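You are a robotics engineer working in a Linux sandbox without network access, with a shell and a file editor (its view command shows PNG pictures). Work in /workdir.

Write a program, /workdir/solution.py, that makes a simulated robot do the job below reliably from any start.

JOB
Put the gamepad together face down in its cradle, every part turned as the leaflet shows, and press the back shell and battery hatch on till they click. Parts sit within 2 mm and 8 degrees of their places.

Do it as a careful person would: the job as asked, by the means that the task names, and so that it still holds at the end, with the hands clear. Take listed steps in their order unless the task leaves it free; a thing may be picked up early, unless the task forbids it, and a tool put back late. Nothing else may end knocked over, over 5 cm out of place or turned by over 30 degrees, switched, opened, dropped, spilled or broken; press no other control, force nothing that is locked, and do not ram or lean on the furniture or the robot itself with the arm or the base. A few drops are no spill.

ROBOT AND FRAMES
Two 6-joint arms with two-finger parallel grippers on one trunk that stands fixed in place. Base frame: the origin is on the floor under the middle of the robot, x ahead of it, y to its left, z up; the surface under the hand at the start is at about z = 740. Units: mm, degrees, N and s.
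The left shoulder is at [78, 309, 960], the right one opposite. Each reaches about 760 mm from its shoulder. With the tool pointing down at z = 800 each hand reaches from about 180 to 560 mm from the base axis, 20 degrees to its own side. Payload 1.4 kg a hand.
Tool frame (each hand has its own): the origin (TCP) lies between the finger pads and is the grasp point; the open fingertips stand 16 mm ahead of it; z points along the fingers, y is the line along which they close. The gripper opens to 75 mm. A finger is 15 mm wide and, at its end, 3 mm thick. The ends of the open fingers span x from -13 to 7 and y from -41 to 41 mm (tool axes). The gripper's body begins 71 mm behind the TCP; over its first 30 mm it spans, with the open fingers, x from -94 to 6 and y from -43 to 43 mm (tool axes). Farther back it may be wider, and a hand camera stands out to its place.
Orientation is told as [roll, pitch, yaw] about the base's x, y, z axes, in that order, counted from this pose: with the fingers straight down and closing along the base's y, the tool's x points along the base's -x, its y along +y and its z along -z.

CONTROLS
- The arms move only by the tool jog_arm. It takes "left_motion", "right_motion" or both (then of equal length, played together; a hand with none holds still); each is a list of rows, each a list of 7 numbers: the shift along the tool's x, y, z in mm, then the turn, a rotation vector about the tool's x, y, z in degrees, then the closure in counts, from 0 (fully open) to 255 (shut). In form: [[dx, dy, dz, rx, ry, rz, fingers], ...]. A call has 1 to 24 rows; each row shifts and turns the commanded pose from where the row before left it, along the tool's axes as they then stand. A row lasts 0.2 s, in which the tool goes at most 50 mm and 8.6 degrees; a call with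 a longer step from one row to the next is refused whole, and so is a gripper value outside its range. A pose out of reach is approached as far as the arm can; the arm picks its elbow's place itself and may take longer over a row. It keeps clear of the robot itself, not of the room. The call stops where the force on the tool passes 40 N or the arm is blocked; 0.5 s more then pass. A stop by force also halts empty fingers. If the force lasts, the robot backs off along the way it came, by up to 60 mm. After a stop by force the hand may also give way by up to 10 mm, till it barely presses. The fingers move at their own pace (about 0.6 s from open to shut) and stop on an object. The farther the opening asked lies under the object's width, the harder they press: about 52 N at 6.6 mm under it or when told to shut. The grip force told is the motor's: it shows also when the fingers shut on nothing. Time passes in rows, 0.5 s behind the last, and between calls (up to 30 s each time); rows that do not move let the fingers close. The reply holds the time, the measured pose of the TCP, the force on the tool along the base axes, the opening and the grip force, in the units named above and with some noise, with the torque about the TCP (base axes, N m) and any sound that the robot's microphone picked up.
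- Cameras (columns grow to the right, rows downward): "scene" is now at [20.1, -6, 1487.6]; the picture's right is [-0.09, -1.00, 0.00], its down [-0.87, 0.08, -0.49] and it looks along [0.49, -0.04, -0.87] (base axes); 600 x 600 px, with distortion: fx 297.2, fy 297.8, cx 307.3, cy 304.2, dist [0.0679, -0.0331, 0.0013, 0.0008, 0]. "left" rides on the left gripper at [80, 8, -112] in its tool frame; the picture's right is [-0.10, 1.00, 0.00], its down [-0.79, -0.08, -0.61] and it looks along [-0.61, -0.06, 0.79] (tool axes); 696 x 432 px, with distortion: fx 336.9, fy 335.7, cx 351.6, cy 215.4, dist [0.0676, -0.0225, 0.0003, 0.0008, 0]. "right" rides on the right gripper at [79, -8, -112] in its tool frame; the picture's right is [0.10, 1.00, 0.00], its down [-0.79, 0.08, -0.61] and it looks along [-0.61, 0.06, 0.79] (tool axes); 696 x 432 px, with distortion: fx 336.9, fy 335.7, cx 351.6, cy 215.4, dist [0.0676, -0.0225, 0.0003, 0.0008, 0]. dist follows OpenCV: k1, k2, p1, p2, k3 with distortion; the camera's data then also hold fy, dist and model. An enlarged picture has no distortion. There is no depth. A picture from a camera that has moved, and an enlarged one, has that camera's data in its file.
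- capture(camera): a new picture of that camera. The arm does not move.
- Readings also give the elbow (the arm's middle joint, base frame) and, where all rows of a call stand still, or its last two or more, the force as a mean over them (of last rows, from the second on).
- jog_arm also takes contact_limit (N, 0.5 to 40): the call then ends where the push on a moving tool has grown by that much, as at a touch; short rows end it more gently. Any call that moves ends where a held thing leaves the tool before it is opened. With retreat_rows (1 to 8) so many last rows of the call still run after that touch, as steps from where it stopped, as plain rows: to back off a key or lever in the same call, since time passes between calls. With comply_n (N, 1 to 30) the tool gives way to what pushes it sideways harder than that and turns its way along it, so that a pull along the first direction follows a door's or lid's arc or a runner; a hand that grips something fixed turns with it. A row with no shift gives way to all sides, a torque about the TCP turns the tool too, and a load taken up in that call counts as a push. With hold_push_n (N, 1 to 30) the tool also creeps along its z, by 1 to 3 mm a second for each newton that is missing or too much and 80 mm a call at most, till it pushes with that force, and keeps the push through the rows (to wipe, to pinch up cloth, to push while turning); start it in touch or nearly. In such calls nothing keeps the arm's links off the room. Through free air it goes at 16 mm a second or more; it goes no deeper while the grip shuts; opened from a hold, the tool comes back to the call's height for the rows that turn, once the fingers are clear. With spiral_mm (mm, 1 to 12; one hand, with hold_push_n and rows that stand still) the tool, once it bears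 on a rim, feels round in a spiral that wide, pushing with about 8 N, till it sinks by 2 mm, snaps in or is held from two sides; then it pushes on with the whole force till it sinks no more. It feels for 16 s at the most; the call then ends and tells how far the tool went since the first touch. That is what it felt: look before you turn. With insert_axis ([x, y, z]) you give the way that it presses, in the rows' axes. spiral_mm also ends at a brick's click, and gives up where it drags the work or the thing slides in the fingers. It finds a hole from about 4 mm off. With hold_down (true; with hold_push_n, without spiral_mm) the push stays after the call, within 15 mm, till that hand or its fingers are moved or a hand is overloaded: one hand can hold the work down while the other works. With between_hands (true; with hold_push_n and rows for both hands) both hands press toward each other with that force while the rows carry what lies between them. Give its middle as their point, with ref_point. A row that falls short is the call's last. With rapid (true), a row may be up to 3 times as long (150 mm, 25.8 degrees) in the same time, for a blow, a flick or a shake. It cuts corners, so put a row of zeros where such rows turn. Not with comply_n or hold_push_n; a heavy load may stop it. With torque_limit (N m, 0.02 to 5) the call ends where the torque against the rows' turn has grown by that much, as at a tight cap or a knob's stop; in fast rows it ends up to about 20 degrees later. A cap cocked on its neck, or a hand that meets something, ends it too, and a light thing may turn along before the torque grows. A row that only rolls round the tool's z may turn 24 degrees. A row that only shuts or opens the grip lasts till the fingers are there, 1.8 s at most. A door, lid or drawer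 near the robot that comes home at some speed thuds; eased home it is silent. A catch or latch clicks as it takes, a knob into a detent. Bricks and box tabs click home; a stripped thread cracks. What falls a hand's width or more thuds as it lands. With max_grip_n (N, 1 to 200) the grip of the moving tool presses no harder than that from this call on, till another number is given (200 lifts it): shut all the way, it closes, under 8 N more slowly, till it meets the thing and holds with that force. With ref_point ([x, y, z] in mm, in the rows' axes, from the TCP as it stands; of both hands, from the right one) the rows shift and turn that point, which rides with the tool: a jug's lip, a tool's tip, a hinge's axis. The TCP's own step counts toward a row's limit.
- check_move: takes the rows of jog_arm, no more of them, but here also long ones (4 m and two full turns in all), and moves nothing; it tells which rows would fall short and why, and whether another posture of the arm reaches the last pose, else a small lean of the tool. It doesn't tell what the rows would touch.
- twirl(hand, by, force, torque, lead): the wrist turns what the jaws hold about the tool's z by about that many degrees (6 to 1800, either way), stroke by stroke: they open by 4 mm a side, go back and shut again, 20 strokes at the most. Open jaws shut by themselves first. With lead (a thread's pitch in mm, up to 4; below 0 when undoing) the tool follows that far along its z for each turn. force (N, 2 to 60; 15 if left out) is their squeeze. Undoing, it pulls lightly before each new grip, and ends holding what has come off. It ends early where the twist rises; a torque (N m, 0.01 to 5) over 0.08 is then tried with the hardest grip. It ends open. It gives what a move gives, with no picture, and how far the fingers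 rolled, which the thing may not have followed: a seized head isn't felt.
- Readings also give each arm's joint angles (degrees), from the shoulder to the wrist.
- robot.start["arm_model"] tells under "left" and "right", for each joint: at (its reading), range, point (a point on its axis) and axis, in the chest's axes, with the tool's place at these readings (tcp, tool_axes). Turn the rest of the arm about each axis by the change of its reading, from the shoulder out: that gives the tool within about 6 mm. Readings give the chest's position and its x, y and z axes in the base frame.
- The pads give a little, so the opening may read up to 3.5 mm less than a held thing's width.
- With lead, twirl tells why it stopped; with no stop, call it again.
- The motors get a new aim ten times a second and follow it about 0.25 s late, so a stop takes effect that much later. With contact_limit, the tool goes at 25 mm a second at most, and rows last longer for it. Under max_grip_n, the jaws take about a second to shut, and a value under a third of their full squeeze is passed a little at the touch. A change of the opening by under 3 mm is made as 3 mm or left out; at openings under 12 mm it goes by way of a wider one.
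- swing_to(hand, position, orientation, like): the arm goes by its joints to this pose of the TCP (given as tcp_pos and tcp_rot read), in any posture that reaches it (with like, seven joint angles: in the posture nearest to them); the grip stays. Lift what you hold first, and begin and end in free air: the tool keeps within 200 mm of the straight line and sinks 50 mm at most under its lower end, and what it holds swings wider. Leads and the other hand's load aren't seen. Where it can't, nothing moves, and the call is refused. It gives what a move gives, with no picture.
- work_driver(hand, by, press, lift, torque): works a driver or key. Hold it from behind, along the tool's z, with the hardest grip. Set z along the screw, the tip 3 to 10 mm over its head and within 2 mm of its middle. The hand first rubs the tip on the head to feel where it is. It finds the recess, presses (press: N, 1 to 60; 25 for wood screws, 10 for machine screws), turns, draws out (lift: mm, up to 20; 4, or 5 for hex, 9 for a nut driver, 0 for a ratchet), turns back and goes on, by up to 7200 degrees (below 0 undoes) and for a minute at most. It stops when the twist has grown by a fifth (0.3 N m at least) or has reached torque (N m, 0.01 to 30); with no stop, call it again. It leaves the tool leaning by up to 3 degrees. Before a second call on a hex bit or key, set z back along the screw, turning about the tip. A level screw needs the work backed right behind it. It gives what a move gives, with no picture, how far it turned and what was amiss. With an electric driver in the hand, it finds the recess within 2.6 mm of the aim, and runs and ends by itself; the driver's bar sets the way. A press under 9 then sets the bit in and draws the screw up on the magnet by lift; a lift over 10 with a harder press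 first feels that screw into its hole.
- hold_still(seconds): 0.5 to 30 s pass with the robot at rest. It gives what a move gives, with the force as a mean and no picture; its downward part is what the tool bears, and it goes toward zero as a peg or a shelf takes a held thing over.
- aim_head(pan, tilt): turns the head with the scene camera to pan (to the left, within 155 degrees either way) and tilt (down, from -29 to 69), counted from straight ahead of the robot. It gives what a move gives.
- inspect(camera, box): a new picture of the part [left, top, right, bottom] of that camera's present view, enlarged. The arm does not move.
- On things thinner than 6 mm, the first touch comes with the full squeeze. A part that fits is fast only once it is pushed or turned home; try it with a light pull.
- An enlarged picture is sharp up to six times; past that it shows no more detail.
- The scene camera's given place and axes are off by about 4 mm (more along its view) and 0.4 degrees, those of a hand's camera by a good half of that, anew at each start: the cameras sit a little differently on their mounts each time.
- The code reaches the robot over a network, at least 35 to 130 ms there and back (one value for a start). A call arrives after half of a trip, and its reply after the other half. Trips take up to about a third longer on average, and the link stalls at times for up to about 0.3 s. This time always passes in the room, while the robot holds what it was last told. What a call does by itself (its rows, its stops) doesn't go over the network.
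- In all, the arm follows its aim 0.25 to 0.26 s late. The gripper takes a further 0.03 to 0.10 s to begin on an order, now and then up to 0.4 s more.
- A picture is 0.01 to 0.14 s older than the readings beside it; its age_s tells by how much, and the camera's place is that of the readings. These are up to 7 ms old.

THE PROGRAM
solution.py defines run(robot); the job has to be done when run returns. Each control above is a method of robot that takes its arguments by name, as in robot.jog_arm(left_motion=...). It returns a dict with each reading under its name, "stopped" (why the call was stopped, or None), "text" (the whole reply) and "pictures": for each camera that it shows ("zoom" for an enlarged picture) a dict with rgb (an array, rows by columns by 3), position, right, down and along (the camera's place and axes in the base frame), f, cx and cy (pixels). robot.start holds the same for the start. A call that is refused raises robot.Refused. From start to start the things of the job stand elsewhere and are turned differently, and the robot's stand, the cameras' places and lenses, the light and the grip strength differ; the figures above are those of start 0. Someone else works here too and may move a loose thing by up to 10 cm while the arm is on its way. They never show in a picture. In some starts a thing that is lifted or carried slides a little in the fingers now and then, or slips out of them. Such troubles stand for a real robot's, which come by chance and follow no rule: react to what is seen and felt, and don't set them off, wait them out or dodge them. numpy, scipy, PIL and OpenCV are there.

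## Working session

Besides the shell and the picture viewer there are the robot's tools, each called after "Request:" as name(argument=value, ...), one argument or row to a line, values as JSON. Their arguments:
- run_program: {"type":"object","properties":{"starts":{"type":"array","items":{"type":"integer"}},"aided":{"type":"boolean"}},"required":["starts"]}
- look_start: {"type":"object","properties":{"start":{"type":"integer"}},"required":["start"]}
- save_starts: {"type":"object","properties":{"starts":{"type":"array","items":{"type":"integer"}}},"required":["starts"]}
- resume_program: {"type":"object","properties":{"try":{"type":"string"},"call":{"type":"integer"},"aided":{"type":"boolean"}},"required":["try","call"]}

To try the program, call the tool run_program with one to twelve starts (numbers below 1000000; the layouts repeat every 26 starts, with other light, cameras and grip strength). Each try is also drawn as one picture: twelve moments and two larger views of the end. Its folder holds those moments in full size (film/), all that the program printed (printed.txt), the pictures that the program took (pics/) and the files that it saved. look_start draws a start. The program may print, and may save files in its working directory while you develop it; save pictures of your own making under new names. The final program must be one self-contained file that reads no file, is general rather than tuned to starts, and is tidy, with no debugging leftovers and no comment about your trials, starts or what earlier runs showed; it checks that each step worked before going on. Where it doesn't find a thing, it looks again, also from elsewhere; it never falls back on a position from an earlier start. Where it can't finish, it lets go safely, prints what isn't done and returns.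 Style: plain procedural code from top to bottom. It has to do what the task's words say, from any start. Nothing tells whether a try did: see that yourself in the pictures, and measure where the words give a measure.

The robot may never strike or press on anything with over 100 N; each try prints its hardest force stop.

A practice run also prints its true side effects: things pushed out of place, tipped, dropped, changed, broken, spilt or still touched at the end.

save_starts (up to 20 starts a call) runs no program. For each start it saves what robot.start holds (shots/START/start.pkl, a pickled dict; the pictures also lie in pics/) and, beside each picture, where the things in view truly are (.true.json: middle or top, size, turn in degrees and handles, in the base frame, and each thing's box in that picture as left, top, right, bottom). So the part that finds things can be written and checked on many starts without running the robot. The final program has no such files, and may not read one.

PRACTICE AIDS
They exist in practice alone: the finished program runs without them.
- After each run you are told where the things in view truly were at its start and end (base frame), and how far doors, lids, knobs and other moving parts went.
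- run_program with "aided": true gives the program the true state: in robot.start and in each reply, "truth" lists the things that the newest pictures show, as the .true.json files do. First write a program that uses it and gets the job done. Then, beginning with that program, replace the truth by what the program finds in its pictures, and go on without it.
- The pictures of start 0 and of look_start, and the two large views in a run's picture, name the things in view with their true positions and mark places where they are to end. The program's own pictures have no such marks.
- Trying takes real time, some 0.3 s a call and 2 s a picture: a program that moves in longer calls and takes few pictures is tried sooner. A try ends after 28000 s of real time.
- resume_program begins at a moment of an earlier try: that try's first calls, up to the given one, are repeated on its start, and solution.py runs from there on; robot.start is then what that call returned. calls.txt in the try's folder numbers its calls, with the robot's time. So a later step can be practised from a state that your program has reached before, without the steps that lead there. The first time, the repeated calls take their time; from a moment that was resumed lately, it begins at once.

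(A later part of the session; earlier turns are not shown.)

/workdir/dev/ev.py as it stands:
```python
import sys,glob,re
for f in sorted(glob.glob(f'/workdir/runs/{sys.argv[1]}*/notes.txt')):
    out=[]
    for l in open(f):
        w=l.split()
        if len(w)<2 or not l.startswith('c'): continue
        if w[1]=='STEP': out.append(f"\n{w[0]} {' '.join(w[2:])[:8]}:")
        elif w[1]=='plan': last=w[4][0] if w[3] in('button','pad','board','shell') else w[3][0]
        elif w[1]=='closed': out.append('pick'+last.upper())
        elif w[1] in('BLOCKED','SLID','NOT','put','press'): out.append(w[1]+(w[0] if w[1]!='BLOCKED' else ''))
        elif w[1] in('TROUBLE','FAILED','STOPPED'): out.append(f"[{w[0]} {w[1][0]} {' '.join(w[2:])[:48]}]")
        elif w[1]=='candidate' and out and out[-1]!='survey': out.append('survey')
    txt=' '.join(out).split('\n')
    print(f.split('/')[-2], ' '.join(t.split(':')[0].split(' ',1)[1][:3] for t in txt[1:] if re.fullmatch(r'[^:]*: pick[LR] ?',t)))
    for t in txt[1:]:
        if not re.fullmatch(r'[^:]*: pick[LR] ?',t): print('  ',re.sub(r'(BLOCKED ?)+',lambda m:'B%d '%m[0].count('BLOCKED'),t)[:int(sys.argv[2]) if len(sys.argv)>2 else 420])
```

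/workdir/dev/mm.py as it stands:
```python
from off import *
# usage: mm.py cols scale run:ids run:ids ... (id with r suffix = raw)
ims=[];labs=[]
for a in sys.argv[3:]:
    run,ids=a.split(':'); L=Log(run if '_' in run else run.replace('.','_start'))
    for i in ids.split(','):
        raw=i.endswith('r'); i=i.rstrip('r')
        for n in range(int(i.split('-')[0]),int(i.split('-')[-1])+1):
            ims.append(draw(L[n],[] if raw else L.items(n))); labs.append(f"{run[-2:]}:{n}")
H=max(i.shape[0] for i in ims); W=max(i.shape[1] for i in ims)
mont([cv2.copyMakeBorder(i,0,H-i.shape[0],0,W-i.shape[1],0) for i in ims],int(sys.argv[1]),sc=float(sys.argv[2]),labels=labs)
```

Request:
run_program(
  starts=[1,2,3,4,5,6,7,8,9,10,11,12],
)

```text
start 1: the program ran to its end; ended at 2198 s after 1130 calls; force stops 0; side effects: none; picture: runs/032_start1/film.png
truly, at the start (base frame, mm): pad button middle [586.0, 118.0, 747.0], turned 38.0 degrees; pad button middle [246.0, 115.0, 747.0], turned -178.0 degrees; pad button middle [399.0, 84.0, 757.0], turned -153.0 degrees; home button middle [354.0, 84.0, 757.0], turned 43.0 degrees; pad button middle [429.0, 12.0, 757.0], turned -105.0 degrees; menu button middle [246.0, 181.0, 747.0], turned 64.0 degrees; large contact pad middle [450.0, 195.0, 759.0], turned -82.0 degrees; shoulder button middle [383.0, 243.0, 756.0], turned 55.0 degrees; rumble motor middle [582.0, -113.0, 748.0], turned -54.0 degrees; menu button middle [414.0, 251.0, 757.0], turned -81.0 degrees; large contact pad middle [450.0, 125.0, 759.0], turned -102.0 degrees; shoulder button middle [484.0, 248.0, 756.0], turned 164.0 degrees; rumble motor middle [302.0, -333.0, 758.0], turned 5.0 degrees; direction pad middle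 [437.0, 49.0, 757.0], turned 88.0 degrees; small contact pad middle [515.0, 165.0, 759.0], turned -98.0 degrees; gamepad circuit board middle [500.0, -65.0, 760.0], turned -86.0 degrees
truly, at the end (base frame, mm): pad button middle [372.0, 4.0, 759.0], turned -124.0 degrees; pad button middle [359.0, 17.0, 759.0], turned 40.0 degrees; home button middle [381.0, -28.0, 759.0], turned 96.0 degrees; pad button middle [384.0, 18.0, 759.0], turned -112.0 degrees; menu button middle [367.0, -40.0, 759.0], turned -89.0 degrees; large contact pad middle [374.0, -75.0, 768.0], turned 1.0 degrees; shoulder button middle [402.0, 13.0, 765.0], turned -90.0 degrees; rumble motor middle [582.0, -113.0, 748.0], turned -54.0 degrees; menu button middle [366.0, -18.0, 759.0], turned -87.0 degrees; large contact pad middle [371.0, 18.0, 768.0], turned 1.0 degrees; shoulder button middle [404.0, -69.0, 765.0], turned -88.0 degrees; rumble motor middle [302.0, -333.0, 758.0], turned 6.0 degrees; direction pad middle [374.0, -75.0, 759.0], turned 91.0 degrees; small contact pad middle [374.0, -29.0, 768.0], turned -89.0 degrees; gamepad circuit board middle [500.0, -65.0, 760.0], turned -86.0 degrees; penlight cell middle [344.0, -162.0, 760.0], turned 12.0 degrees
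FAILED the motor could not be fitted
real 2972 cpu 325

start 2: the program ran to its end; ended at 1541 s after 921 calls; force stops 0; side effects: none; picture: runs/032_start2/film.png
truly, at the start (base frame, mm): pad button middle [243.0, 246.0, 747.0], turned 119.0 degrees; pad button middle [282.0, 138.0, 757.0], turned 91.0 degrees; pad button middle [406.0, 256.0, 757.0], turned -1.0 degrees; home button middle [464.0, 154.0, 757.0], turned 130.0 degrees; pad button middle [430.0, 122.0, 757.0], turned 1.0 degrees; menu button middle [312.0, 352.0, 757.0], turned 51.0 degrees; large contact pad middle [450.0, 295.0, 759.0], turned -82.0 degrees; shoulder button middle [442.0, 26.0, 756.0], turned 80.0 degrees; rumble motor middle [273.0, -152.0, 758.0], turned 5.0 degrees; menu button middle [457.0, 351.0, 757.0], turned -67.0 degrees; large contact pad middle [450.0, 225.0, 759.0], turned -102.0 degrees; shoulder button middle [495.0, 204.0, 756.0], turned 83.0 degrees; rumble motor middle [472.0, -148.0, 758.0], turned 105.0 degrees; direction pad middle [395.0, 338.0, 757.0], turned 22.0 degrees; small contact pad middle [515.0, 265.0, 759.0], turned -98.0 degrees; gamepad circuit board middle [500.0, 35.0, 760.0], turned -86.0 degrees
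truly, at the end (base frame, mm): pad button middle [373.0, 128.0, 759.0], turned 104.0 degrees; pad button middle [373.0, 103.0, 759.0], turned 152.0 degrees; pad button middle [360.0, 116.0, 759.0], turned 46.0 degrees; home button middle [381.0, 69.0, 759.0], turned 162.0 degrees; pad button middle [385.0, 116.0, 759.0], turned -74.0 degrees; menu button middle [367.0, 81.0, 759.0], turned -89.0 degrees; large contact pad middle [372.0, 23.0, 768.0], turned 0.0 degrees; shoulder button middle [403.0, 111.0, 765.0], turned -90.0 degrees; rumble motor middle [326.0, 132.0, 767.0], turned -90.0 degrees; menu button middle [366.0, 58.0, 759.0], turned -91.0 degrees; large contact pad middle [373.0, 115.0, 768.0], turned 180.0 degrees; shoulder button middle [403.0, 29.0, 765.0], turned -90.0 degrees; rumble motor middle [326.0, 7.0, 767.0], turned -90.0 degrees; direction pad middle [372.0, 23.0, 759.0], turned -90.0 degrees; small contact pad middle [374.0, 69.0, 768.0], turned -90.0 degrees; gamepad circuit board middle [368.0, 69.0, 774.0], turned -90.0 degrees
real 2257 cpu 144

start 3: the program ran to its end; ended at 2619 s after 1640 calls; force stops 0; side effects: none; picture: runs/032_start3/film.png
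truly, at the start (base frame, mm): pad button middle [361.0, 226.0, 757.0], turned 25.0 degrees; pad button middle [361.0, -4.0, 757.0], turned 169.0 degrees; pad button middle [604.0, 254.0, 757.0], turned -22.0 degrees; home button middle [492.0, 248.0, 757.0], turned -164.0 degrees; pad button middle [457.0, 247.0, 757.0], turned -177.0 degrees; menu button middle [417.0, 246.0, 757.0], turned 93.0 degrees; large contact pad middle [550.0, 195.0, 759.0], turned -82.0 degrees; shoulder button middle [603.0, 95.0, 756.0], turned 111.0 degrees; rumble motor middle [428.0, -333.0, 758.0], turned 30.0 degrees; menu button middle [445.0, 210.0, 759.0], turned -90.0 degrees; large contact pad middle [550.0, 125.0, 759.0], turned -102.0 degrees; shoulder button middle [585.0, 34.0, 756.0], turned -125.0 degrees; rumble motor middle [378.0, -237.0, 758.0], turned 4.0 degrees; direction pad middle [539.0, 266.0, 757.0], turned 4.0 degrees; small contact pad middle [615.0, 165.0, 759.0], turned -98.0 degrees; gamepad circuit board middle [600.0, -65.0, 760.0], turned -86.0 degrees
truly, at the end (base frame, mm): pad button middle [472.0, 29.0, 759.0], turned -101.0 degrees; pad button middle [473.0, 3.0, 759.0], turned -100.0 degrees; pad button middle [459.0, 16.0, 759.0], turned -63.0 degrees; home button middle [482.0, -29.0, 759.0], turned 147.0 degrees; pad button middle [487.0, 18.0, 763.0], turned 140.0 degrees; menu button middle [467.0, -41.0, 759.0], turned 91.0 degrees; large contact pad middle [472.0, 16.0, 771.0], turned 1.0 degrees; shoulder button middle [503.0, -71.0, 765.0], turned -89.0 degrees; rumble motor middle [428.0, -333.0, 758.0], turned 30.0 degrees; menu button middle [466.0, -19.0, 762.0], turned -89.0 degrees; large contact pad middle [422.0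, 242.0, 757.0], turned -165.0 degrees; shoulder button middle [503.0, 12.0, 765.0], turned -89.0 degrees; rumble motor middle [379.0, -238.0, 758.0], turned 4.0 degrees; direction pad middle [473.0, -76.0, 759.0], turned 1.0 degrees; small contact pad middle [615.0, 165.0, 759.0], turned -98.0 degrees; gamepad circuit board middle [600.0, -65.0, 760.0], turned -86.0 degrees
FAILED the large pad could not be fitted
real 4615 cpu 260

start 4: the program ran to its end; ended at 2119 s after 1211 calls; force stops 0; side effects: none; picture: runs/032_start4/film.png
truly, at the start (base frame, mm): pad button middle [344.0, -67.0, 747.0], turned -74.0 degrees; pad button middle [343.0, 166.0, 747.0], turned 120.0 degrees; pad button middle [537.0, -51.0, 757.0], turned -70.0 degrees; home button middle [618.0, -28.0, 757.0], turned 178.0 degrees; pad button middle [536.0, -15.0, 757.0], turned 106.0 degrees; menu button middle [411.0, 195.0, 757.0], turned 127.0 degrees; large contact pad middle [550.0, 145.0, 759.0], turned -82.0 degrees; shoulder button middle [531.0, 214.0, 756.0], turned -76.0 degrees; rumble motor middle [384.0, -262.0, 758.0], turned 16.0 degrees; menu button middle [623.0, 174.0, 757.0], turned -25.0 degrees; large contact pad middle [550.0, 75.0, 759.0], turned -102.0 degrees; shoulder button middle [620.0, 62.0, 756.0], turned -157.0 degrees; rumble motor middle [489.0, -301.0, 758.0], turned -165.0 degrees; direction pad middle [577.0, 211.0, 757.0], turned 64.0 degrees; small contact pad middle [615.0, 115.0, 759.0], turned -98.0 degrees; gamepad circuit board middle [600.0, -115.0, 760.0], turned -86.0 degrees
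truly, at the end (base frame, mm): pad button middle [472.0, -47.0, 759.0], turned 99.0 degrees; pad button middle [460.0, -34.0, 759.0], turned -6.0 degrees; home button middle [482.0, -80.0, 759.0], turned -113.0 degrees; pad button middle [485.0, -34.0, 759.0], turned 125.0 degrees; menu button middle [467.0, -69.0, 759.0], turned 91.0 degrees; large contact pad middle [473.0, -127.0, 768.0], turned 1.0 degrees; large contact pad middle [472.0, -34.0, 768.0], turned -90.0 degrees; gamepad circuit board middle [469.0, -81.0, 774.0], turned -90.0 degrees; gamepad back shell middle [453.0, -80.0, 779.0], turned -89.0 degrees; battery hatch middle [471.0, -80.0, 790.0], turned -89.0 degrees; gamepad front shell middle [453.0, -80.0, 767.0], turned -89.0 degrees; green small plug middle [602.0, 453.0, 749.0], turned 90.0 degrees; purple small plug middle [603.0, 377.0, 749.0], turned 90.0 degrees; red flat plug middle [612.0, 415.0, 749.0], turned 90.0 degrees
real 3262 cpu 205

start 5: the program ran to its end; ended at 1691 s after 1025 calls; force stops 0; side effects: none; picture: runs/032_start5/film.png
truly, at the start (base frame, mm): pad button middle [256.0, 361.0, 757.0], turned -3.0 degrees; pad button middle [264.0, 223.0, 757.0], turned 66.0 degrees; pad button middle [542.0, 198.0, 757.0], turned -178.0 degrees; home button middle [329.0, 338.0, 756.0], turned 20.0 degrees; pad button middle [517.0, 310.0, 757.0], turned 154.0 degrees; menu button middle [307.0, 364.0, 757.0], turned -154.0 degrees; large contact pad middle [450.0, 295.0, 759.0], turned -82.0 degrees; shoulder button middle [472.0, 132.0, 756.0], turned -12.0 degrees; rumble motor middle [571.0, -129.0, 749.0], turned 59.0 degrees; menu button middle [343.0, 275.0, 757.0], turned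 -115.0 degrees; large contact pad middle [450.0, 225.0, 759.0], turned -102.0 degrees; shoulder button middle [509.0, 187.0, 756.0], turned 10.0 degrees; rumble motor middle [390.0, -244.0, 758.0], turned -125.0 degrees; direction pad middle [393.0, 305.0, 757.0], turned -75.0 degrees; small contact pad middle [515.0, 265.0, 759.0], turned -98.0 degrees; gamepad circuit board middle [500.0, 35.0, 760.0], turned -86.0 degrees
truly, at the end (base frame, mm): pad button middle [359.0, 116.0, 759.0], turned 151.0 degrees; home button middle [381.0, 69.0, 759.0], turned -63.0 degrees; menu button middle [367.0, 59.0, 759.0], turned 91.0 degrees; large contact pad middle [373.0, 24.0, 768.0], turned 0.0 degrees; shoulder button middle [403.0, 110.0, 765.0], turned -90.0 degrees; rumble motor middle [571.0, -129.0, 749.0], turned 59.0 degrees; menu button middle [367.0, 81.0, 759.0], turned 90.0 degrees; large contact pad middle [373.0, 115.0, 768.0], turned 180.0 degrees; shoulder button middle [403.0, 28.0, 765.0], turned -90.0 degrees; direction pad middle [373.0, 24.0, 759.0], turned 180.0 degrees; small contact pad middle [373.0, 69.0, 768.0], turned -90.0 degrees; gamepad circuit board middle [369.0, 70.0, 774.0], turned -90.0 degrees; penlight cell middle [380.0, 69.0, 788.0], turned -90.0 degrees; penlight cell middle [362.0, 70.0, 788.0], turned 90.0 degrees; gamepad back shell middle [353.0, 70.0, 779.0], turned -90.0 degrees; battery hatch middle [371.0, 70.0, 790.0], turned -90.0 degrees
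real 2835 cpu 238

start 6: the program ran to its end; ended at 1501 s after 890 calls; force stops 0; side effects: none; picture: runs/032_start6/film.png
truly, at the start (base frame, mm): pad button middle [328.0, 103.0, 757.0], turned 37.0 degrees; pad button middle [314.0, 317.0, 757.0], turned -128.0 degrees; pad button middle [491.0, 34.0, 757.0], turned -12.0 degrees; home button middle [395.0, 230.0, 757.0], turned -112.0 degrees; pad button middle [480.0, 85.0, 757.0], turned 85.0 degrees; menu button middle [316.0, 249.0, 757.0], turned 58.0 degrees; large contact pad middle [500.0, 245.0, 759.0], turned -82.0 degrees; shoulder button middle [520.0, 95.0, 756.0], turned -68.0 degrees; rumble motor middle [321.0, -100.0, 758.0], turned -171.0 degrees; menu button middle [549.0, 147.0, 757.0], turned 60.0 degrees; large contact pad middle [500.0, 175.0, 759.0], turned -102.0 degrees; shoulder button middle [417.0, 130.0, 756.0], turned 84.0 degrees; rumble motor middle [337.0, -157.0, 758.0], turned -132.0 degrees; direction pad middle [568.0, 306.0, 757.0], turned 63.0 degrees; small contact pad middle [565.0, 215.0, 759.0], turned -98.0 degrees; gamepad circuit board middle [550.0, -15.0, 760.0], turned -86.0 degrees
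truly, at the end (base frame, mm): pad button middle [424.0, 80.0, 759.0], turned 58.0 degrees; pad button middle [422.0, 54.0, 759.0], turned -89.0 degrees; pad button middle [410.0, 67.0, 759.0], turned -26.0 degrees; home button middle [432.0, 20.0, 759.0], turned -37.0 degrees; pad button middle [436.0, 67.0, 759.0], turned 100.0 degrees; menu button middle [417.0, 9.0, 759.0], turned -91.0 degrees; large contact pad middle [422.0, -25.0, 768.0], turned 0.0 degrees; shoulder button middle [454.0, 61.0, 765.0], turned -88.0 degrees; menu button middle [417.0, 31.0, 759.0], turned 89.0 degrees; large contact pad middle [424.0, 66.0, 768.0], turned 179.0 degrees; shoulder button middle [453.0, -21.0, 765.0], turned -88.0 degrees; direction pad middle [423.0, -25.0, 759.0], turned 0.0 degrees; gamepad circuit board middle [419.0, 21.0, 774.0], turned -91.0 degrees; gamepad back shell middle [403.0, 20.0, 779.0], turned -90.0 degrees; battery hatch middle [421.0, 20.0, 790.0], turned 90.0 degrees; purple small plug middle [553.0, 477.0, 749.0], turned 90.0 degrees
real 2420 cpu 168

start 7: the program ran to its end; ended at 1785 s after 1040 calls; force stops 0; side effects: none; picture: runs/032_start7/film.png
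truly, at the start (base frame, mm): pad button middle [298.0, 218.0, 746.0], turned 73.0 degrees; pad button middle [416.0, 261.0, 757.0], turned -6.0 degrees; home button middle [561.0, 266.0, 757.0], turned -144.0 degrees; pad button middle [540.0, -48.0, 757.0], turned 139.0 degrees; menu button middle [706.0, 215.0, 747.0], turned 20.0 degrees; large contact pad middle [550.0, 195.0, 759.0], turned -82.0 degrees; shoulder button middle [614.0, 220.0, 756.0], turned 116.0 degrees; rumble motor middle [464.0, -354.0, 758.0], turned -160.0 degrees; menu button middle [448.0, 176.0, 757.0], turned 164.0 degrees; large contact pad middle [550.0, 125.0, 759.0], turned -102.0 degrees; shoulder button middle [567.0, 74.0, 756.0], turned -76.0 degrees; rumble motor middle [513.0, -356.0, 758.0], turned -142.0 degrees; direction pad middle [488.0, 239.0, 757.0], turned -153.0 degrees; small contact pad middle [615.0, 165.0, 759.0], turned -98.0 degrees; gamepad circuit board middle [600.0, -65.0, 760.0], turned -86.0 degrees; penlight cell middle [450.0, -180.0, 758.0], turned -90.0 degrees
truly, at the end (base frame, mm): pad button middle [473.0, 29.0, 759.0], turned -148.0 degrees; pad button middle [473.0, 3.0, 759.0], turned 50.0 degrees; home button middle [481.0, -30.0, 759.0], turned -158.0 degrees; pad button middle [486.0, 16.0, 759.0], turned 157.0 degrees; menu button middle [467.0, -18.0, 759.0], turned 90.0 degrees; large contact pad middle [473.0, 16.0, 768.0], turned -91.0 degrees; shoulder button middle [503.0, 11.0, 765.0], turned -90.0 degrees; gamepad circuit board middle [469.0, -30.0, 774.0], turned -90.0 degrees; penlight cell middle [461.0, -29.0, 788.0], turned 90.0 degrees; gamepad back shell middle [453.0, -30.0, 779.0], turned -90.0 degrees; battery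 hatch middle [471.0, -30.0, 790.0], turned -90.0 degrees; purple small plug middle [603.0, 427.0, 749.0], turned 90.0 degrees; green small plug middle [602.0, 503.0, 749.0], turned 90.0 degrees; red flat plug middle [612.0, 465.0, 749.0], turned 90.0 degrees; yellow small plug middle [606.0, 351.0, 749.0], turned 90.0 degrees; blue flat plug middle [614.0, 389.0, 749.0], turned 90.0 degrees
real 2961 cpu 167

start 8: the program ran to its end; ended at 1881 s after 1126 calls; force stops 0; side effects: none; picture: runs/032_start8/film.png
truly, at the start (base frame, mm): pad button middle [248.0, 182.0, 747.0], turned -6.0 degrees; pad button middle [412.0, 415.0, 757.0], turned 150.0 degrees; home button middle [463.0, 193.0, 757.0], turned 148.0 degrees; pad button middle [425.0, 193.0, 757.0], turned 114.0 degrees; menu button middle [298.0, 397.0, 757.0], turned 157.0 degrees; large contact pad middle [450.0, 345.0, 759.0], turned -82.0 degrees; shoulder button middle [400.0, 232.0, 756.0], turned -133.0 degrees; rumble motor middle [564.0, -9.0, 754.0], turned -117.0 degrees; menu button middle [538.0, 394.0, 757.0], turned 83.0 degrees; large contact pad middle [450.0, 275.0, 759.0], turned -102.0 degrees; shoulder button middle [433.0, 59.0, 756.0], turned 114.0 degrees; rumble motor middle [379.0, -153.0, 758.0], turned -148.0 degrees; direction pad middle [379.0, 339.0, 757.0], turned 151.0 degrees; small contact pad middle [515.0, 315.0, 759.0], turned -98.0 degrees; gamepad circuit board middle [500.0, 85.0, 760.0], turned -86.0 degrees; penlight cell middle [481.0, -47.0, 757.0], turned 65.0 degrees
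truly, at the end (base frame, mm): pad button middle [373.0, 179.0, 759.0], turned -144.0 degrees; pad button middle [360.0, 166.0, 759.0], turned -160.0 degrees; home button middle [381.0, 120.0, 759.0], turned 159.0 degrees; pad button middle [386.0, 167.0, 759.0], turned 22.0 degrees; menu button middle [367.0, 131.0, 759.0], turned 88.0 degrees; large contact pad middle [373.0, 74.0, 768.0], turned -90.0 degrees; shoulder button middle [403.0, 161.0, 765.0], turned -92.0 degrees; rumble motor middle [326.0, 183.0, 767.0], turned -89.0 degrees; menu button middle [367.0, 109.0, 759.0], turned -90.0 degrees; large contact pad middle [373.0, 166.0, 768.0], turned -180.0 degrees; shoulder button middle [403.0, 80.0, 765.0], turned -91.0 degrees; direction pad middle [373.0, 74.0, 759.0], turned 90.0 degrees; small contact pad middle [374.0, 121.0, 768.0], turned -90.0 degrees; gamepad circuit board middle [369.0, 120.0, 774.0], turned -90.0 degrees; penlight cell middle [362.0, 120.0, 788.0], turned 90.0 degrees; penlight cell middle [379.0, 120.0, 788.0], turned -90.0 degrees
real 3821 cpu 209

start 9: the program ran to its end; ended at 2020 s after 1128 calls; force stops 0; side effects: none; picture: runs/032_start9/film.png
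truly, at the start (base frame, mm): pad button middle [424.0, 325.0, 757.0], turned -29.0 degrees; pad button middle [363.0, 270.0, 757.0], turned 114.0 degrees; pad button middle [460.0, 403.0, 757.0], turned 75.0 degrees; home button middle [615.0, 201.0, 757.0], turned 117.0 degrees; pad button middle [542.0, 96.0, 757.0], turned -178.0 degrees; menu button middle [651.0, 355.0, 757.0], turned -4.0 degrees; large contact pad middle [550.0, 345.0, 759.0], turned -82.0 degrees; shoulder button middle [538.0, 20.0, 756.0], turned -108.0 degrees; rumble motor middle [674.0, -56.0, 752.0], turned -74.0 degrees; menu button middle [498.0, 249.0, 757.0], turned 4.0 degrees; large contact pad middle [550.0, 277.0, 759.0], turned -102.0 degrees; shoulder button middle [560.0, -82.0, 756.0], turned -76.0 degrees; rumble motor middle [400.0, -204.0, 758.0], turned 62.0 degrees; direction pad middle [628.0, 401.0, 757.0], turned 7.0 degrees; small contact pad middle [615.0, 315.0, 759.0], turned -98.0 degrees; gamepad circuit board middle [600.0, 85.0, 760.0], turned -86.0 degrees
truly, at the end (base frame, mm): pad button middle [472.0, 179.0, 759.0], turned -41.0 degrees; pad button middle [473.0, 153.0, 759.0], turned 172.0 degrees; pad button middle [459.0, 166.0, 759.0], turned 109.0 degrees; home button middle [482.0, 120.0, 759.0], turned 41.0 degrees; pad button middle [485.0, 167.0, 759.0], turned -169.0 degrees; menu button middle [467.0, 131.0, 759.0], turned 91.0 degrees; large contact pad middle [473.0, 166.0, 768.0], turned 0.0 degrees; shoulder button middle [504.0, 79.0, 765.0], turned -90.0 degrees; small contact pad middle [474.0, 121.0, 768.0], turned -89.0 degrees; gamepad circuit board middle [469.0, 120.0, 774.0], turned -89.0 degrees; penlight cell middle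 [480.0, 120.0, 788.0], turned -89.0 degrees; penlight cell middle [461.0, 121.0, 788.0], turned 91.0 degrees; gamepad back shell middle [453.0, 120.0, 779.0], turned -89.0 degrees; battery hatch middle [471.0, 120.0, 790.0], turned -89.0 degrees; yellow small plug middle [606.0, 501.0, 749.0], turned 90.0 degrees; gamepad front shell middle [453.0, 120.0, 767.0], turned -89.0 degrees
real 2963 cpu 231

start 10: the program ran to its end; ended at 1824 s after 1008 calls; force stops 0; side effects: none; picture: runs/032_start10/film.png
truly, at the start (base frame, mm): pad button middle [398.0, 141.0, 747.0], turned 70.0 degrees; pad button middle [499.0, 240.0, 757.0], turned 114.0 degrees; home button middle [504.0, 311.0, 757.0], turned 61.0 degrees; pad button middle [673.0, 292.0, 757.0], turned 177.0 degrees; menu button middle [450.0, 260.0, 759.0], turned -90.0 degrees; large contact pad middle [600.0, 245.0, 759.0], turned -82.0 degrees; shoulder button middle [561.0, 291.0, 756.0], turned 172.0 degrees; rumble motor middle [422.0, -224.0, 758.0], turned -41.0 degrees; menu button middle [576.0, 42.0, 757.0], turned 20.0 degrees; large contact pad middle [600.0, 175.0, 759.0], turned -102.0 degrees; shoulder button middle [518.0, 136.0, 756.0], turned 178.0 degrees; rumble motor middle [561.0, -198.0, 758.0], turned 18.0 degrees; direction pad middle [608.0, 85.0, 757.0], turned -113.0 degrees; small contact pad middle [665.0, 215.0, 759.0], turned -98.0 degrees; gamepad circuit board middle [650.0, -15.0, 760.0], turned -86.0 degrees; penlight cell middle [500.0, -130.0, 758.0], turned -90.0 degrees
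truly, at the end (base frame, mm): pad button middle [524.0, 78.0, 759.0], turned -67.0 degrees; home button middle [532.0, 20.0, 759.0], turned 112.0 degrees; pad button middle [537.0, 65.0, 759.0], turned 3.0 degrees; menu button middle [517.0, 9.0, 759.0], turned -91.0 degrees; menu button middle [517.0, 31.0, 759.0], turned 89.0 degrees; shoulder button middle [554.0, 60.0, 765.0], turned -91.0 degrees; direction pad middle [522.0, -27.0, 759.0], turned -91.0 degrees; gamepad circuit board middle [519.0, 19.0, 774.0], turned -92.0 degrees; penlight cell middle [529.0, 19.0, 788.0], turned -91.0 degrees; gamepad back shell middle [503.0, 20.0, 779.0], turned -91.0 degrees; battery hatch middle [521.0, 19.0, 790.0], turned -91.0 degrees
real 2879 cpu 192

start 11: the program ran to its end; ended at 2198 s after 1280 calls; force stops 0; side effects: none; picture: runs/032_start11/film.png
truly, at the start (base frame, mm): pad button middle [342.0, -18.0, 747.0], turned 156.0 degrees; pad button middle [387.0, 235.0, 757.0], turned 134.0 degrees; pad button middle [435.0, 150.0, 758.0], turned -90.0 degrees; home button middle [503.0, 256.0, 757.0], turned 18.0 degrees; pad button middle [518.0, 75.0, 757.0], turned -155.0 degrees; menu button middle [343.0, 237.0, 747.0], turned -35.0 degrees; large contact pad middle [550.0, 195.0, 759.0], turned -82.0 degrees; shoulder button middle [574.0, 255.0, 756.0], turned -92.0 degrees; rumble motor middle [397.0, -257.0, 758.0], turned 149.0 degrees; menu button middle [634.0, 221.0, 757.0], turned 29.0 degrees; large contact pad middle [550.0, 125.0, 759.0], turned -102.0 degrees; shoulder button middle [594.0, 50.0, 756.0], turned -18.0 degrees; rumble motor middle [480.0, -253.0, 758.0], turned 60.0 degrees; direction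 pad middle [441.0, 263.0, 757.0], turned -2.0 degrees; small contact pad middle [615.0, 165.0, 759.0], turned -98.0 degrees; gamepad circuit board middle [600.0, -65.0, 760.0], turned -86.0 degrees
truly, at the end (base frame, mm): pad button middle [473.0, 2.0, 759.0], turned -142.0 degrees; pad button middle [460.0, 15.0, 759.0], turned -169.0 degrees; pad button middle [486.0, 14.0, 759.0], turned 49.0 degrees; menu button middle [467.0, -20.0, 759.0], turned -91.0 degrees; shoulder button middle [502.0, -73.0, 765.0], turned -91.0 degrees; gamepad circuit board middle [468.0, -31.0, 774.0], turned -91.0 degrees; gamepad back shell middle [453.0, -31.0, 779.0], turned -91.0 degrees; battery hatch middle [471.0, -31.0, 790.0], turned 89.0 degrees; purple small plug middle [603.0, 427.0, 749.0], turned 90.0 degrees; green small plug middle [602.0, 503.0, 749.0], turned 90.0 degrees; red flat plug middle [612.0, 465.0, 749.0], turned 90.0 degrees; yellow small plug middle [606.0, 351.0, 749.0], turned 90.0 degrees; blue flat plug middle [614.0, 389.0, 749.0], turned 90.0 degrees
real 4126 cpu 215

start 12: the program ran to its end; ended at 1481 s after 877 calls; force stops 0; side effects: none; picture: runs/032_start12/film.png
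truly, at the start (base frame, mm): pad button middle [322.0, 111.0, 757.0], turned -159.0 degrees; pad button middle [336.0, 292.0, 757.0], turned -156.0 degrees; pad button middle [590.0, 323.0, 757.0], turned 118.0 degrees; home button middle [500.0, 362.0, 757.0], turned -59.0 degrees; pad button middle [441.0, 287.0, 757.0], turned -123.0 degrees; menu button middle [644.0, 127.0, 747.0], turned -108.0 degrees; large contact pad middle [500.0, 295.0, 759.0], turned -82.0 degrees; shoulder button middle [553.0, 328.0, 756.0], turned -36.0 degrees; rumble motor middle [323.0, -85.0, 758.0], turned -19.0 degrees; menu button middle [575.0, 364.0, 757.0], turned 169.0 degrees; large contact pad middle [500.0, 225.0, 759.0], turned -102.0 degrees; shoulder button middle [515.0, 166.0, 756.0], turned 140.0 degrees; rumble motor middle [398.0, -261.0, 758.0], turned 160.0 degrees; direction pad middle [588.0, 186.0, 757.0], turned -68.0 degrees; small contact pad middle [565.0, 265.0, 759.0], turned -98.0 degrees; gamepad circuit board middle [550.0, 35.0, 760.0], turned -86.0 degrees
truly, at the end (base frame, mm): pad button middle [423.0, 130.0, 759.0], turned -151.0 degrees; pad button middle [423.0, 104.0, 759.0], turned -149.0 degrees; pad button middle [410.0, 117.0, 759.0], turned -69.0 degrees; home button middle [432.0, 70.0, 759.0], turned -26.0 degrees; shoulder button middle [453.0, 30.0, 765.0], turned -89.0 degrees; menu button middle [417.0, 60.0, 759.0], turned 90.0 degrees; shoulder button middle [454.0, 112.0, 765.0], turned -89.0 degrees; gamepad circuit board middle [419.0, 71.0, 774.0], turned -90.0 degrees; gamepad back shell middle [403.0, 70.0, 779.0], turned -90.0 degrees; battery hatch middle [421.0, 70.0, 790.0], turned 90.0 degrees; yellow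 small plug middle [556.0, 451.0, 749.0], turned 90.0 degrees; purple small plug middle [553.0, 527.0, 749.0], turned 90.0 degrees; blue flat plug middle [563.0, 489.0, 749.0], turned 90.0 degrees; red flat plug middle [561.0, 565.0, 749.0], turned 90.0 degrees; green small plug middle [552.0, 603.0, 749.0], turned 90.0 degrees
real 2161 cpu 163
```

```bash
cd /workdir/dev; python3 ev.py 032 330
```

```text
032_start1 red pur whi dir sho sho lar lar sma
   c59 yellow b: [c65 T the yellow button is not where it was] survey pickL 
   c116 green bu: pickL putc133 pickL putc157 pickL 
   c265 menu but: survey pickL [c327 T the fingers did not close on the menu button] pickR [c349 T the fingers did not close on the menu button] pickL 
   c384 menu but: survey pickR [c427 T the fingers did not close on the menu button] pickL [c449 T the fingers did not close on the menu button] [c459 T the menu button is not where it was] pickR [c492 T the fingers did not close on the menu button] pickR [c512 T the fingers did not close on the menu button] [c529 T no grasp of the
   c833 motor: [c851 T no grasp of the motor was settled on] [c872 T no grasp of the motor was settled on] [c893 T no grasp of the motor was settled on] [c914 T no grasp of the motor was settled on] [c935 T no grasp of the motor was settled on] [c956 T no grasp of the motor was settled on] [c977 T no grasp of the motor was settled 
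032_start10 gre red pur men men whi lar lar mot cel
   c58 yellow b: pickL putc77 pickL 
   c310 directio: pickL B1 
   c354 shoulder: survey pickL putc386 pickL 
   c421 shoulder: pickL putc436 pickR 
   c544 small pa: pickL SLIDc559 putc559 SLIDc561 pickL putc582 pickL putc604 pickL 
   c644 motor: pickR putc661 pickL 
   c730 circuit : pickR putc743 pickR 
   c776 back she: pickR putc792 pickR pressc836 
   c886 cell: pickR putc902 [c903 S stopped in row 12 (right hand): the held thing l] [c903 T the arm was stopped] pickR putc923 pickL 
   c967 hatch: pickR pressc994
032_start11 gre red whi lar lar mot cir cel
   c59 yellow b: [c64 T the yellow button is not where it was] survey pickR putc101 pickL 
   c216 purple b: pickL putc235 pickL B1 
   c292 menu but: pickL B3 
   c370 menu but: pickL B6 putc470 pickR B1 
   c565 directio: pickL B1 
   c609 shoulder: pickL B1 
   c659 shoulder: pickL putc672 pickR 
   c784 small pa: pickL putc797 pickR 
   c846 motor: pickR putc860 pickL 
   c974 back she: pickR B1 pressc1029 pickR pressc1077 
   c1129 cell: pickR putc1146 pickR 
   c1184 hatch: pickR putc1198 pickR B3 pressc1268
032_start12 gre red pur men whi dir sho sho lar lar sma mot mot cir
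   c59 yellow b: [c64 T the yellow button is not where it was] survey pickL putc101 pickL 
   c232 menu but: pickL putc247 pickL 
   c654 back she: pickR pressc685 
   c697 cell: pickR putc723 pickL 
   c771 cell: pickR putc789 pickL 
   c833 hatch: pickL pressc866
032_start2 yel red pur men whi dir sho sho lar sma mot mot cir cel
   c97 green bu: pickL B4 
   c249 menu but: pickL B1 
   c488 large pa: pickL B1 
   c710 back she: pickR pressc750 
   c760 cell: [c767 T the cell is not where it was] survey pickR 
   c856 hatch: pickR putc871 pickL pressc909
032_start3 yel red pur men whi dir
   c97 green bu: pickL B1 
   c245 menu but: pickL SLIDc260 SLIDc262 SLIDc264 B6 putc362 pickR 
   c462 shoulder: pickL putc480 pickL 
   c526 shoulder: pickL putc540 pickR 
   c587 large pa: pickL B6 putc711 pickL B1 NOTc765 pickR B6 putc849 pickR B6 putc953 pickL NOTc1001 pickL B6 putc1105 pickL [c1127 S stopped in row 7 (left hand): the held thing lef] [c1127 T the arm was stopped] survey pickL B6 putc1248 pickL B6 putc1353 pickL NOTc1393 [c1412 T the fingers met something on their way to the la] pi
032_start4 yel gre red pur men lar mot mot cir cel
   c237 menu but: pickL [c256 T the fingers did not close on the menu button] survey pickL putc291 pickL putc312 pickR putc335 pickR putc355 pickL putc381 pickR 
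   c433 white bu: pickR putc451 pickR 
   c484 directio: pickL putc501 pickR 
   c548 shoulder: pickL putc565 pickL putc590 pickR putc619 pickR 
   c666 shoulder: pickL putc682 pickR 
   c761 large pa: pickL putc781 pickR 
   c819 small pa: pickL SLIDc838 putc838 pickR B1 
   c984 back she: pickR putc999 pickR pressc1052 
   c1101 cell: pickR putc1115 pickR 
   c1156 hatch: pickR B1 pressc1198
032_start5 gre red pur men men dir sho sho lar lar sma cel
   c60 yellow b: survey pickL 
   c282 white bu: pickL putc300 pickL 
   c534 motor: survey pickR 
   c600 motor: survey pickL 
   c676 circuit : pickL B6 putc770 pickL 
   c810 back she: pickR pressc849 
   c894 cell: pickR NOTc925 [c927 T no grasp reaches the cell] pickL [c944 T the fingers did not close on the cell] [c948 T no grasp reaches the cell] [c952 T no grasp reaches the cell] pickL 
   c983 hatch: pickR pressc1015
032_start6 yel gre red pur men whi dir sho sho lar lar mot mot cel
   c231 menu but: pickL B1 
   c471 small pa: pickL SLIDc487 B3 
   c601 circuit : pickR SLIDc615 
   c633 back she: pickR [c649 S stopped in row 7 (right hand): the held thing le] [c649 T the arm was stopped] survey pickR pressc718 
   c769 cell: pickR putc785 pickL 
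   c824 hatch: pickR B1 pressc878
032_start7 yel red whi dir lar mot mot cir cel
   c93 green bu: pickL putc107 pickR putc128 pickL 
   c207 purple b: pickL SLIDc222 putc222 pickL 
   c261 menu but: pickL B6 putc359 pickR 
   c401 menu but: pickL putc417 pickR 
   c528 shoulder: pickL SLIDc543 
   c562 shoulder: pickL putc577 pickR 
   c651 large pa: pickL B1 
   c687 small pa: pickL putc702 pickR 
   c837 back she: pickR pressc869 
   c915 cell: pickR B3 
   c995 hatch: pickR pressc1028
032_start8 yel gre pur men men whi dir sho sho lar lar mot cel
   c130 red butt: pickL putc145 pickR SLIDc170 putc170 pickL 
   c493 small pa: pickL B1 
   c540 motor: pickR putc568 pickR putc589 pickL 
   c660 circuit : pickL [c675 S stopped in row 12 (left hand): the held thing le] [c675 T the arm was stopped] [c698 T the fingers met something on their way to the ci] survey pickL 
   c757 back she: [c778 T the fingers met something on their way to the ba] pickR B6 putc921 pickL B1 pressc985 
   c994 cell: pickL putc1008 pickL 
   c1075 hatch: pickL pressc1116
032_start9 yel gre red pur men whi sho lar lar cir cel cel
   c192 menu but: pickL putc212 pickL putc239 pickR putc266 pickL 
   c389 directio: pickL B2 
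   c488 shoulder: pickR putc503 pickL 
   c611 small pa: pickL putc628 pickL 
   c672 motor: pickR [c689 T the fingers did not close on the motor] pickR [c714 T the fingers did not close on the motor] pickR putc732 pickL 
   c771 motor: survey pickR SLIDc801 putc801 pickL putc826 pickL putc850 pickL 
   c924 back she: pickR putc939 pickL pressc985 
   c1052 hatch: pickR putc1066 pickL pressc1115
```

```bash
cd /workdir/dev; cat nt.sh; ./nt.sh 032.5 534 680 'step|sink|base|candidate|held|flat' | cut -c1-230
```

```text
#!/bin/bash
# nt.sh RUN.START from to [filter-out regex]
r=${1%.*}; s=${1#*.}
awk -v a=$2 -v b=$3 '{c=substr($1,2)+0} c>=a&&c<=b' /workdir/runs/${r}_start$s/notes.txt | grep -vE "^c[0-9]+ +(step|candidate${4:+|$4}) " | cut -c1-${W:-200}
c534 SEAT small pad #171 score=0.82 off=[0.41 0.1 0.04 -0.3 0.05 0.26] free=0.83 free_off=[0.41 0.19 0.34 -0.16 0.13 0.25]
c534 SEATED
c534 STEP motor
c538 examine motor #172 score=0.29 off=[1.81 -7.83 0.08 34.03 112.57 8.79] T=[548.65 -133.53 760.76 133.75 117.1 -3.93] up=[-0.06 -0 -1]
c540 examine motor #173 score=0.32 off=[10.05 -9.56 -4.36 -0.72 28.73 58.87] T=[556.89 -135.25 756.32 50.85 92.33 92.32] up=[-0 1 -0]
c555 examine motor #186 score=0.30 off=[7.4 -9.22 -0.74 -126.63 -7.11 68.96] T=[551.89 -133.2 757.28 33.63 -117.42 -57.87] up=[0.43 0.81 -0.4]
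c557 examine motor #187 score=0.33 off=[11.7 -11.56 -0.36 -67.49 61.03 -26.61] T=[556.18 -135.54 757.66 51.37 91.78 91.77] up=[-0 1 -0]
c568 examine motor #196 score=0.68 off=[-0.93 -2.88 -0.09 -0.58 -0.34 -1.03] T=[382.55 -249.18 757.96 -0.03 -0 -35.29] up=[0 -0 1]
c568 plan motor right True cost=6.20 pick=2.98 lift=1.76 width=18.00 q=[8.53 27.99 121.46 20.27 98.89 48.68] lean=[-15.01 -0.03]
c571 examine motor #197 score=0.71 off=[1.6 -0.92 0.03 -0.01 -0.09 -0.51] T=[384.15 -250.11 757.99 -0.02 -0.09 -35.8] up=[0 0 1]
c571 plan motor right True cost=5.71 pick=2.49 lift=1.76 width=18.00 q=[8.35 28.17 121.15 20.37 98.98 49.01] lean=[-15.09 0.01]
c579 before closing #198 off=[0.58 -0.27 -0.34 -0.06 -0.32 -1.26] gap=30.50
c580 closed 17.60 18.00 force=13.80
c582 insert motor cost=3.43 lift=1.00 q=[57.77 60.8 57.13 54.01 99.97 63.37] slant=46.69
c584 observed [-2.1 0.48 14.54 0.27 0.2 -0.02]
c586 observed [-0.32 0 4.99 -0.19 -0.3 0.2]
c592 observed [-0.44 0.74 4.99 0.22 -0.23 -0.9]
c594 dipped [0.09 -0.4 3.35 -0.12 -0.39 -0.95]
c596 observed [0.57 -0.31 -0.17 0.12 -0.29 -1]
c600 SEAT motor #204 score=0.63 off=[0.48 -0.3 0.01 0.03 -0.14 -0.71] free=0.64 free_off=[-0.06 -0.32 0.63 0.14 -0.45 -0.75]
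c600 SEATED
c600 STEP motor
c602 examine motor #205 score=0.20 off=[-16.01 4.38 -1.55 51.09 -151.06 -42.85] T=[569.78 -239.6 750.43 -71.31 71.47 -63.28] up=[-0.05 -1 -0.07]
c604 examine motor #206 score=0.21 off=[11.54 -11.77 -4.24 -34.27 -78.22 -95.27] T=[597.33 -255.76 747.74 -48.37 171.78 -3.6] up=[-0.01 -0.05 -1]
c619 examine motor #219 score=0.10 off=[7.13 -4.31 7.37 -1.32 -5.82 -170.59] T=[244.06 297.72 758.83 120.16 6.47 -120.84] up=[-1 0.06 0.01]
c621 examine motor #220 score=0.17 off=[-3.95 -8.94 0.05 -0.74 2.58 -0.07] T=[232.99 293.09 751.51 -1.04 93.18 -0.46] up=[-1 -0.02 -0.06]
c632 examine motor #229 score=0.16 off=[15.24 3.83 -6.26 10.93 0.97 -178.91] T=[250.79 152.11 751.07 -135.01 -1.59 118.66] up=[-0.99 -0.01 -0.13]
c634 examine motor #230 score=0.18 off=[7.33 -17.18 0.62 -23.42 19.5 174.96] T=[242.88 131.1 757.96 137.34 -15.91 -104.14] up=[-0.94 0.21 -0.27]
c645 examine motor #239 score=0.70 off=[15.8 -0.58 -3.91 -11.23 -66.05 -11.6] T=[319.7 129.2 766.95 -0 -0 -0.47] up=[0 -0 1]
c645 plan motor left True cost=4.34 pick=2.57 lift=3.82 width=18.00 q=[-27.68 35.56 107.68 39.68 93.6 -24.49] lean=[5 -0]
c648 examine motor #240 score=0.77 off=[0.03 -0.03 0 0.01 0 -0.07] T=[319.73 129.17 766.95 0 0 -0.53] up=[-0 0 1]
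c648 plan motor left True cost=3.86 pick=2.09 lift=2.70 width=18.00 q=[-27.7 35.58 107.65 39.7 93.59 -24.44] lean=[5 0]
c655 before closing #241 off=[-0.2 0.04 -0.66 0.09 0.17 -0.07] gap=25.70
c656 closed 17.60 18.00 force=15.30
c658 insert motor cost=1.55 lift=0.00 q=[-42.24 48.25 83.63 49.96 95.01 -39.36] slant=27.01
c660 observed [-1.48 0.5 15.61 0.2 0.14 -0.01]
c662 observed [1.49 -0.52 6.89 -0.22 -0.25 0.01]
c666 observed [2.05 -1.47 6.7 -0.35 -0.38 0.41]
c669 dipped [0.04 0.1 3.16 0.22 0.21 0.82]
c672 observed [-0.18 -0.04 0.18 -0.09 0.38 0.79]
c676 SEAT motor #247 score=0.69 off=[-0.02 0.07 0.02 -0 0.06 1.12] free=0.70 free_off=[-0.27 0.09 0.5 0.11 0.51 1.15]
c676 SEATED
c676 STEP circuit board
c678 examine circuit board #248 score=0.63 off=[2.25 -0.97 -0.52 0.37 -0.7 0.15] T=[490.43 32.33 758.6 -0.02 -0.02 4.11] up=[0 -0 1]
c678 plan circuit board left True cost=4.02 pick=2.31 lift=1.00 width=50.00 q=[-31.24 61.04 59.77 48.82 103.51 56.23] lean=[-15.02 0.02]
```

```bash
cd /workdir/dev; python3 mm.py 4 0.5 032.5:172,173r,186,187r
```

```text
(no output)
```

View /workdir/pics/m.png

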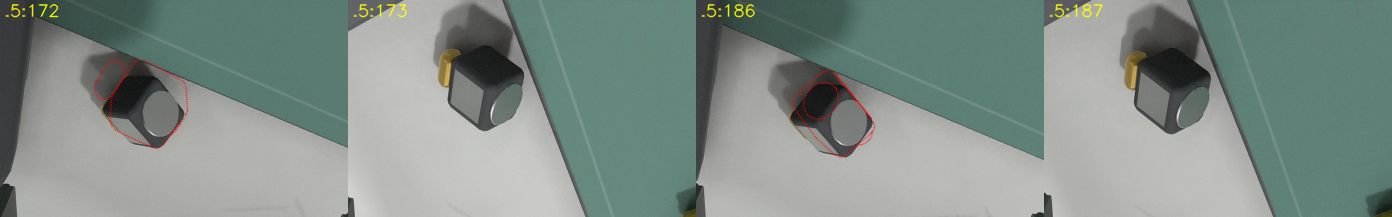

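```bash
cd /workdir/dev; grep -n "STEP\|SEAT " ../runs/032_start3/notes.txt | cut -c1-170 | head -24; W=170 ./nt.sh 032.3 245 300 'sink|flat|step'
```

```text
75:c60 STEP yellow button
118:c97 SEAT yellow button #41 score=0.74 off=[-0.36 0.33 0 0.05 0.04 -0.09] free=0.69 free_off=[0.83 1.83 3.91 2.81 3.05 -2.07]
120:c97 STEP green button
185:c151 SEAT green button #53 score=0.81 off=[-0.42 0.42 0 0.07 0.01 -0.14] free=0.70 free_off=[1.05 1.59 4.03 5.09 -1.37 9.77]
187:c151 STEP red button
223:c181 SEAT red button #62 score=0.51 off=[-0.35 -0.28 -0 -0 0.01 0.22] free=0.50 free_off=[-0.52 -0.44 0.13 -2.09 2.3 1.42]
225:c181 STEP purple button
265:c215 SEAT purple button #71 score=0.50 off=[0.07 -0.15 0.01 -0.07 0.06 0.02] free=0.53 free_off=[-0.12 -0.22 0.52 -0.39 1.58 5.81]
267:c215 STEP menu button
304:c245 SEAT menu button #80 score=0.46 off=[-0.13 0.39 0.01 -0.01 -0.03 -0.04] free=0.49 free_off=[-0.86 0.49 0.98 0.59 -1.95 0.37]
306:c245 STEP menu button
509:c402 SEAT menu button #113 score=0.26 off=[0.2 -0.36 0 -0.01 0.01 0.14] free=0.26 free_off=[-0 -0.41 0.55 0.05 -3.39 0.29]
511:c402 STEP white button
544:c429 SEAT white button #122 score=0.44 off=[-0.39 0.33 0 0.01 -0.01 -0.14] free=0.45 free_off=[-0.87 0.51 0.49 0.45 0.18 -1.51]
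546:c429 STEP direction pad
591:c462 SEAT direction pad #131 score=0.64 off=[0.12 -0.38 0.01 0.04 -0.16 -0.08] free=0.64 free_off=[0.09 -0.35 0.04 0.35 -0.27 -1.55]
593:c462 STEP shoulder button
662:c526 SEAT shoulder button #145 score=0.76 off=[-0.21 -0.04 0.01 -0.26 0.05 0.06] free=0.76 free_off=[-0.21 0.03 0.11 -0.56 0.11 0.07]
664:c526 STEP shoulder button
724:c587 SEAT shoulder button #159 score=0.61 off=[-0.16 0.29 0.02 0.1 -0.1 1.87] free=0.72 free_off=[0.01 0.35 0.52 0.39 -2.29 1.86]
726:c587 STEP large pad
954:c763 SEAT large pad #195 score=0.30 off=[-0.37 -0.18 0.02 -0.13 -0.05 -0.92] free=0.62 free_off=[-0.87 0.14 2.44 2.27 -6.4 0.27]
956:c765 SEAT large pad #196 score=0.39 off=[-0.52 -1.19 0.01 0.52 -0.36 -2.89] free=0.75 free_off=[-0.6 0.49 2.75 2.38 -6.51 0.26]
1276:c999 SEAT large pad #253 score=0.37 off=[-0.43 -1.85 0.02 -0.23 -0.3 -4.96] free=0.76 free_off=[-0.02 0.62 2.77 0.37 -6.29 -0.7]
c245 base #80 support=0.65 off=[0.39 -0.42 1.36 -0.1 -0.12 0.02] total=[0.83 0.53 1.36 -0.1 -0.12 0.84]
c245 SEAT menu button #80 score=0.46 off=[-0.13 0.39 0.01 -0.01 -0.03 -0.04] free=0.49 free_off=[-0.86 0.49 0.98 0.59 -1.95 0.37]
c245 SEATED
c245 STEP menu button
c247 examine menu button #81 score=0.76 off=[-0.53 -0.36 -0.01 0.02 0.55 -0.77] T=[416.37 253.94 756.1 -0 0.01 2.78] up=[-0 -0 1]
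c247 plan menu button left True cost=4.79 pick=2.31 lift=2.20 width=9.00 q=[-6.69 30.55 115.89 27.61 108.69 81.57] lean=[-20 -0.01]
c250 examine menu button #82 score=0.66 off=[0.76 -0.08 -0.01 0.01 0 0.12] T=[417.13 253.85 756.09 0.01 0.01 2.9] up=[-0 0 1]
c250 plan menu button left True cost=4.14 pick=1.66 lift=2.20 width=9.00 q=[-6.7 30.66 115.69 27.64 108.67 81.44] lean=[-19.99 -0.01]
c257 before closing #83 off=[-1.04 -0.11 -0.58 0.03 0.25 -0.19] gap=20.70
c258 closed 8.20 9.00 force=16.40
c260 held #84 score=0.33 off=[-1.32 -0.22 -0.91 0.07 -0.19 -0.07] free=0.63 slid=[-0.14 -0.04 -2.76 -0.01 12.41 -0.4]
c260 SLID
c260 insert menu button cost=3.77 lift=3.76 q=[-36.45 53.85 75.88 26.67 114.74 50.12] slant=64.37
c262 base #85 support=0.67 off=[-1.27 -0.95 -0.86 -0.1 0.19 -0.14] total=[-0.44 -0.42 -0.86 -0.1 0.19 0.69]
c262 held #85 score=0.17 off=[-0.61 0.12 -0.31 0.01 -0.02 0.02] free=0.34 slid=[0.37 1.38 -1.27 -0.56 23.28 -0.69]
c262 SLID
c262 observed [2.92 0.85 20.78 23.18 -0.4 1.19]
c264 base #86 support=0.51 off=[0.33 0.06 -2.1 0.78 -0.22 -0.05] total=[-0.11 -0.36 -2.1 0.78 -0.22 0.65]
c264 held #86 score=0.22 off=[0.1 0.05 0.07 -0 -0.03 0.01] free=0.41 slid=[-7.13 -0.05 -3.99 0.81 -23.89 0.72]
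c264 SLID
c264 observed [4.67 2.72 20.37 -24.74 0.13 -0.43]
c270 base #87 support=0.69 off=[0.22 1.36 -0.02 0.13 0.22 0.16] total=[0.11 1 -0.02 0.13 0.22 0.8]
c270 held #87 score=0.25 off=[0.03 -0.09 0.19 -0.04 0.92 -0.04] free=0.30 slid=[0.54 -2.34 1.59 0.38 12.05 0.14]
c270 observed [3.78 -3.55 18.91 -15.07 -5.58 -0.26]
c276 dipped [3.45 -1.89 16.82 -14.44 -3.93 2.35]
c280 base #88 support=0.42 off=[-1.52 -0.68 -2.62 0.85 0.06 -0.23] total=[-1.42 0.32 -2.62 0.85 0.06 0.57]
c280 held #88 score=0.39 off=[-0.06 0.03 -0.06 0.02 -0.09 -0] free=0.53 slid=[-2.98 -0.08 -4.94 0.21 -22.08 1.27]
c280 observed [6.91 -9.69 18.26 -21.15 -2.94 1.12]
c280 BLOCKED
c283 base #89 support=0.65 off=[1.03 0.1 -1.2 0.18 0.19 0.15] total=[-0.39 0.41 -1.2 0.18 0.19 0.72]
c283 held #89 score=0.20 off=[-0.27 -0.01 -0.12 -0.04 0.17 0.06] free=0.28 slid=[4.94 -1.25 3.23 0.47 6.96 0.09]
c283 observed [4.64 -11.05 18.2 -1.47 -1.93 -0.57]
c289 base #90 support=0.65 off=[1.08 0.94 0.24 -0.01 0.18 0.21] total=[0.69 1.35 0.24 -0.01 0.18 0.93]
c289 held #90 score=0.29 off=[-0.08 0.04 -0.1 0.01 -0.27 -0.01] free=0.36 slid=[-2.03 -2.7 1.5 1.17 17.65 0.48]
c289 observed [0.19 -2.18 17.12 1.16 -0.75 0.43]
c291 dipped [0.91 -2.08 10.55 1.33 -0.76 0.48]
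c295 base #91 support=0.64 off=[-0.98 -1.04 -2.21 0.07 0.2 -0.18] total=[-0.29 0.31 -2.21 0.07 0.2 0.75]
c295 held #91 score=0.28 off=[-0.17 0.04 -0.09 0.02 -0 0.02] free=0.42 slid=[8.22 -1.16 2.96 1.1 -19.68 0.38]
c295 observed [1.04 -2.65 12.08 1.3 -0.74 0.52]
c295 BLOCKED
c298 base #92 support=0.64 off=[0.38 0.14 -1.05 -0.06 0.1 -0.06] total=[0.09 0.45 -1.05 -0.06 0.1 0.69]
c298 held #92 score=0.33 off=[-0.17 0.01 -0.03 0.04 0.16 -0.01] free=0.38 slid=[7.08 -1.13 2.21 0.35 -19.22 0.24]
c298 observed [1.18 -2.37 12.04 -0.21 -0.38 0.03]
```

```bash
cd /workdir/dev; python3 mm.py 4 0.5 032.3:83,84,85r,87r,113,122r,131r,159r,162r,164r,195r,196r
```

```text
(no output)
```

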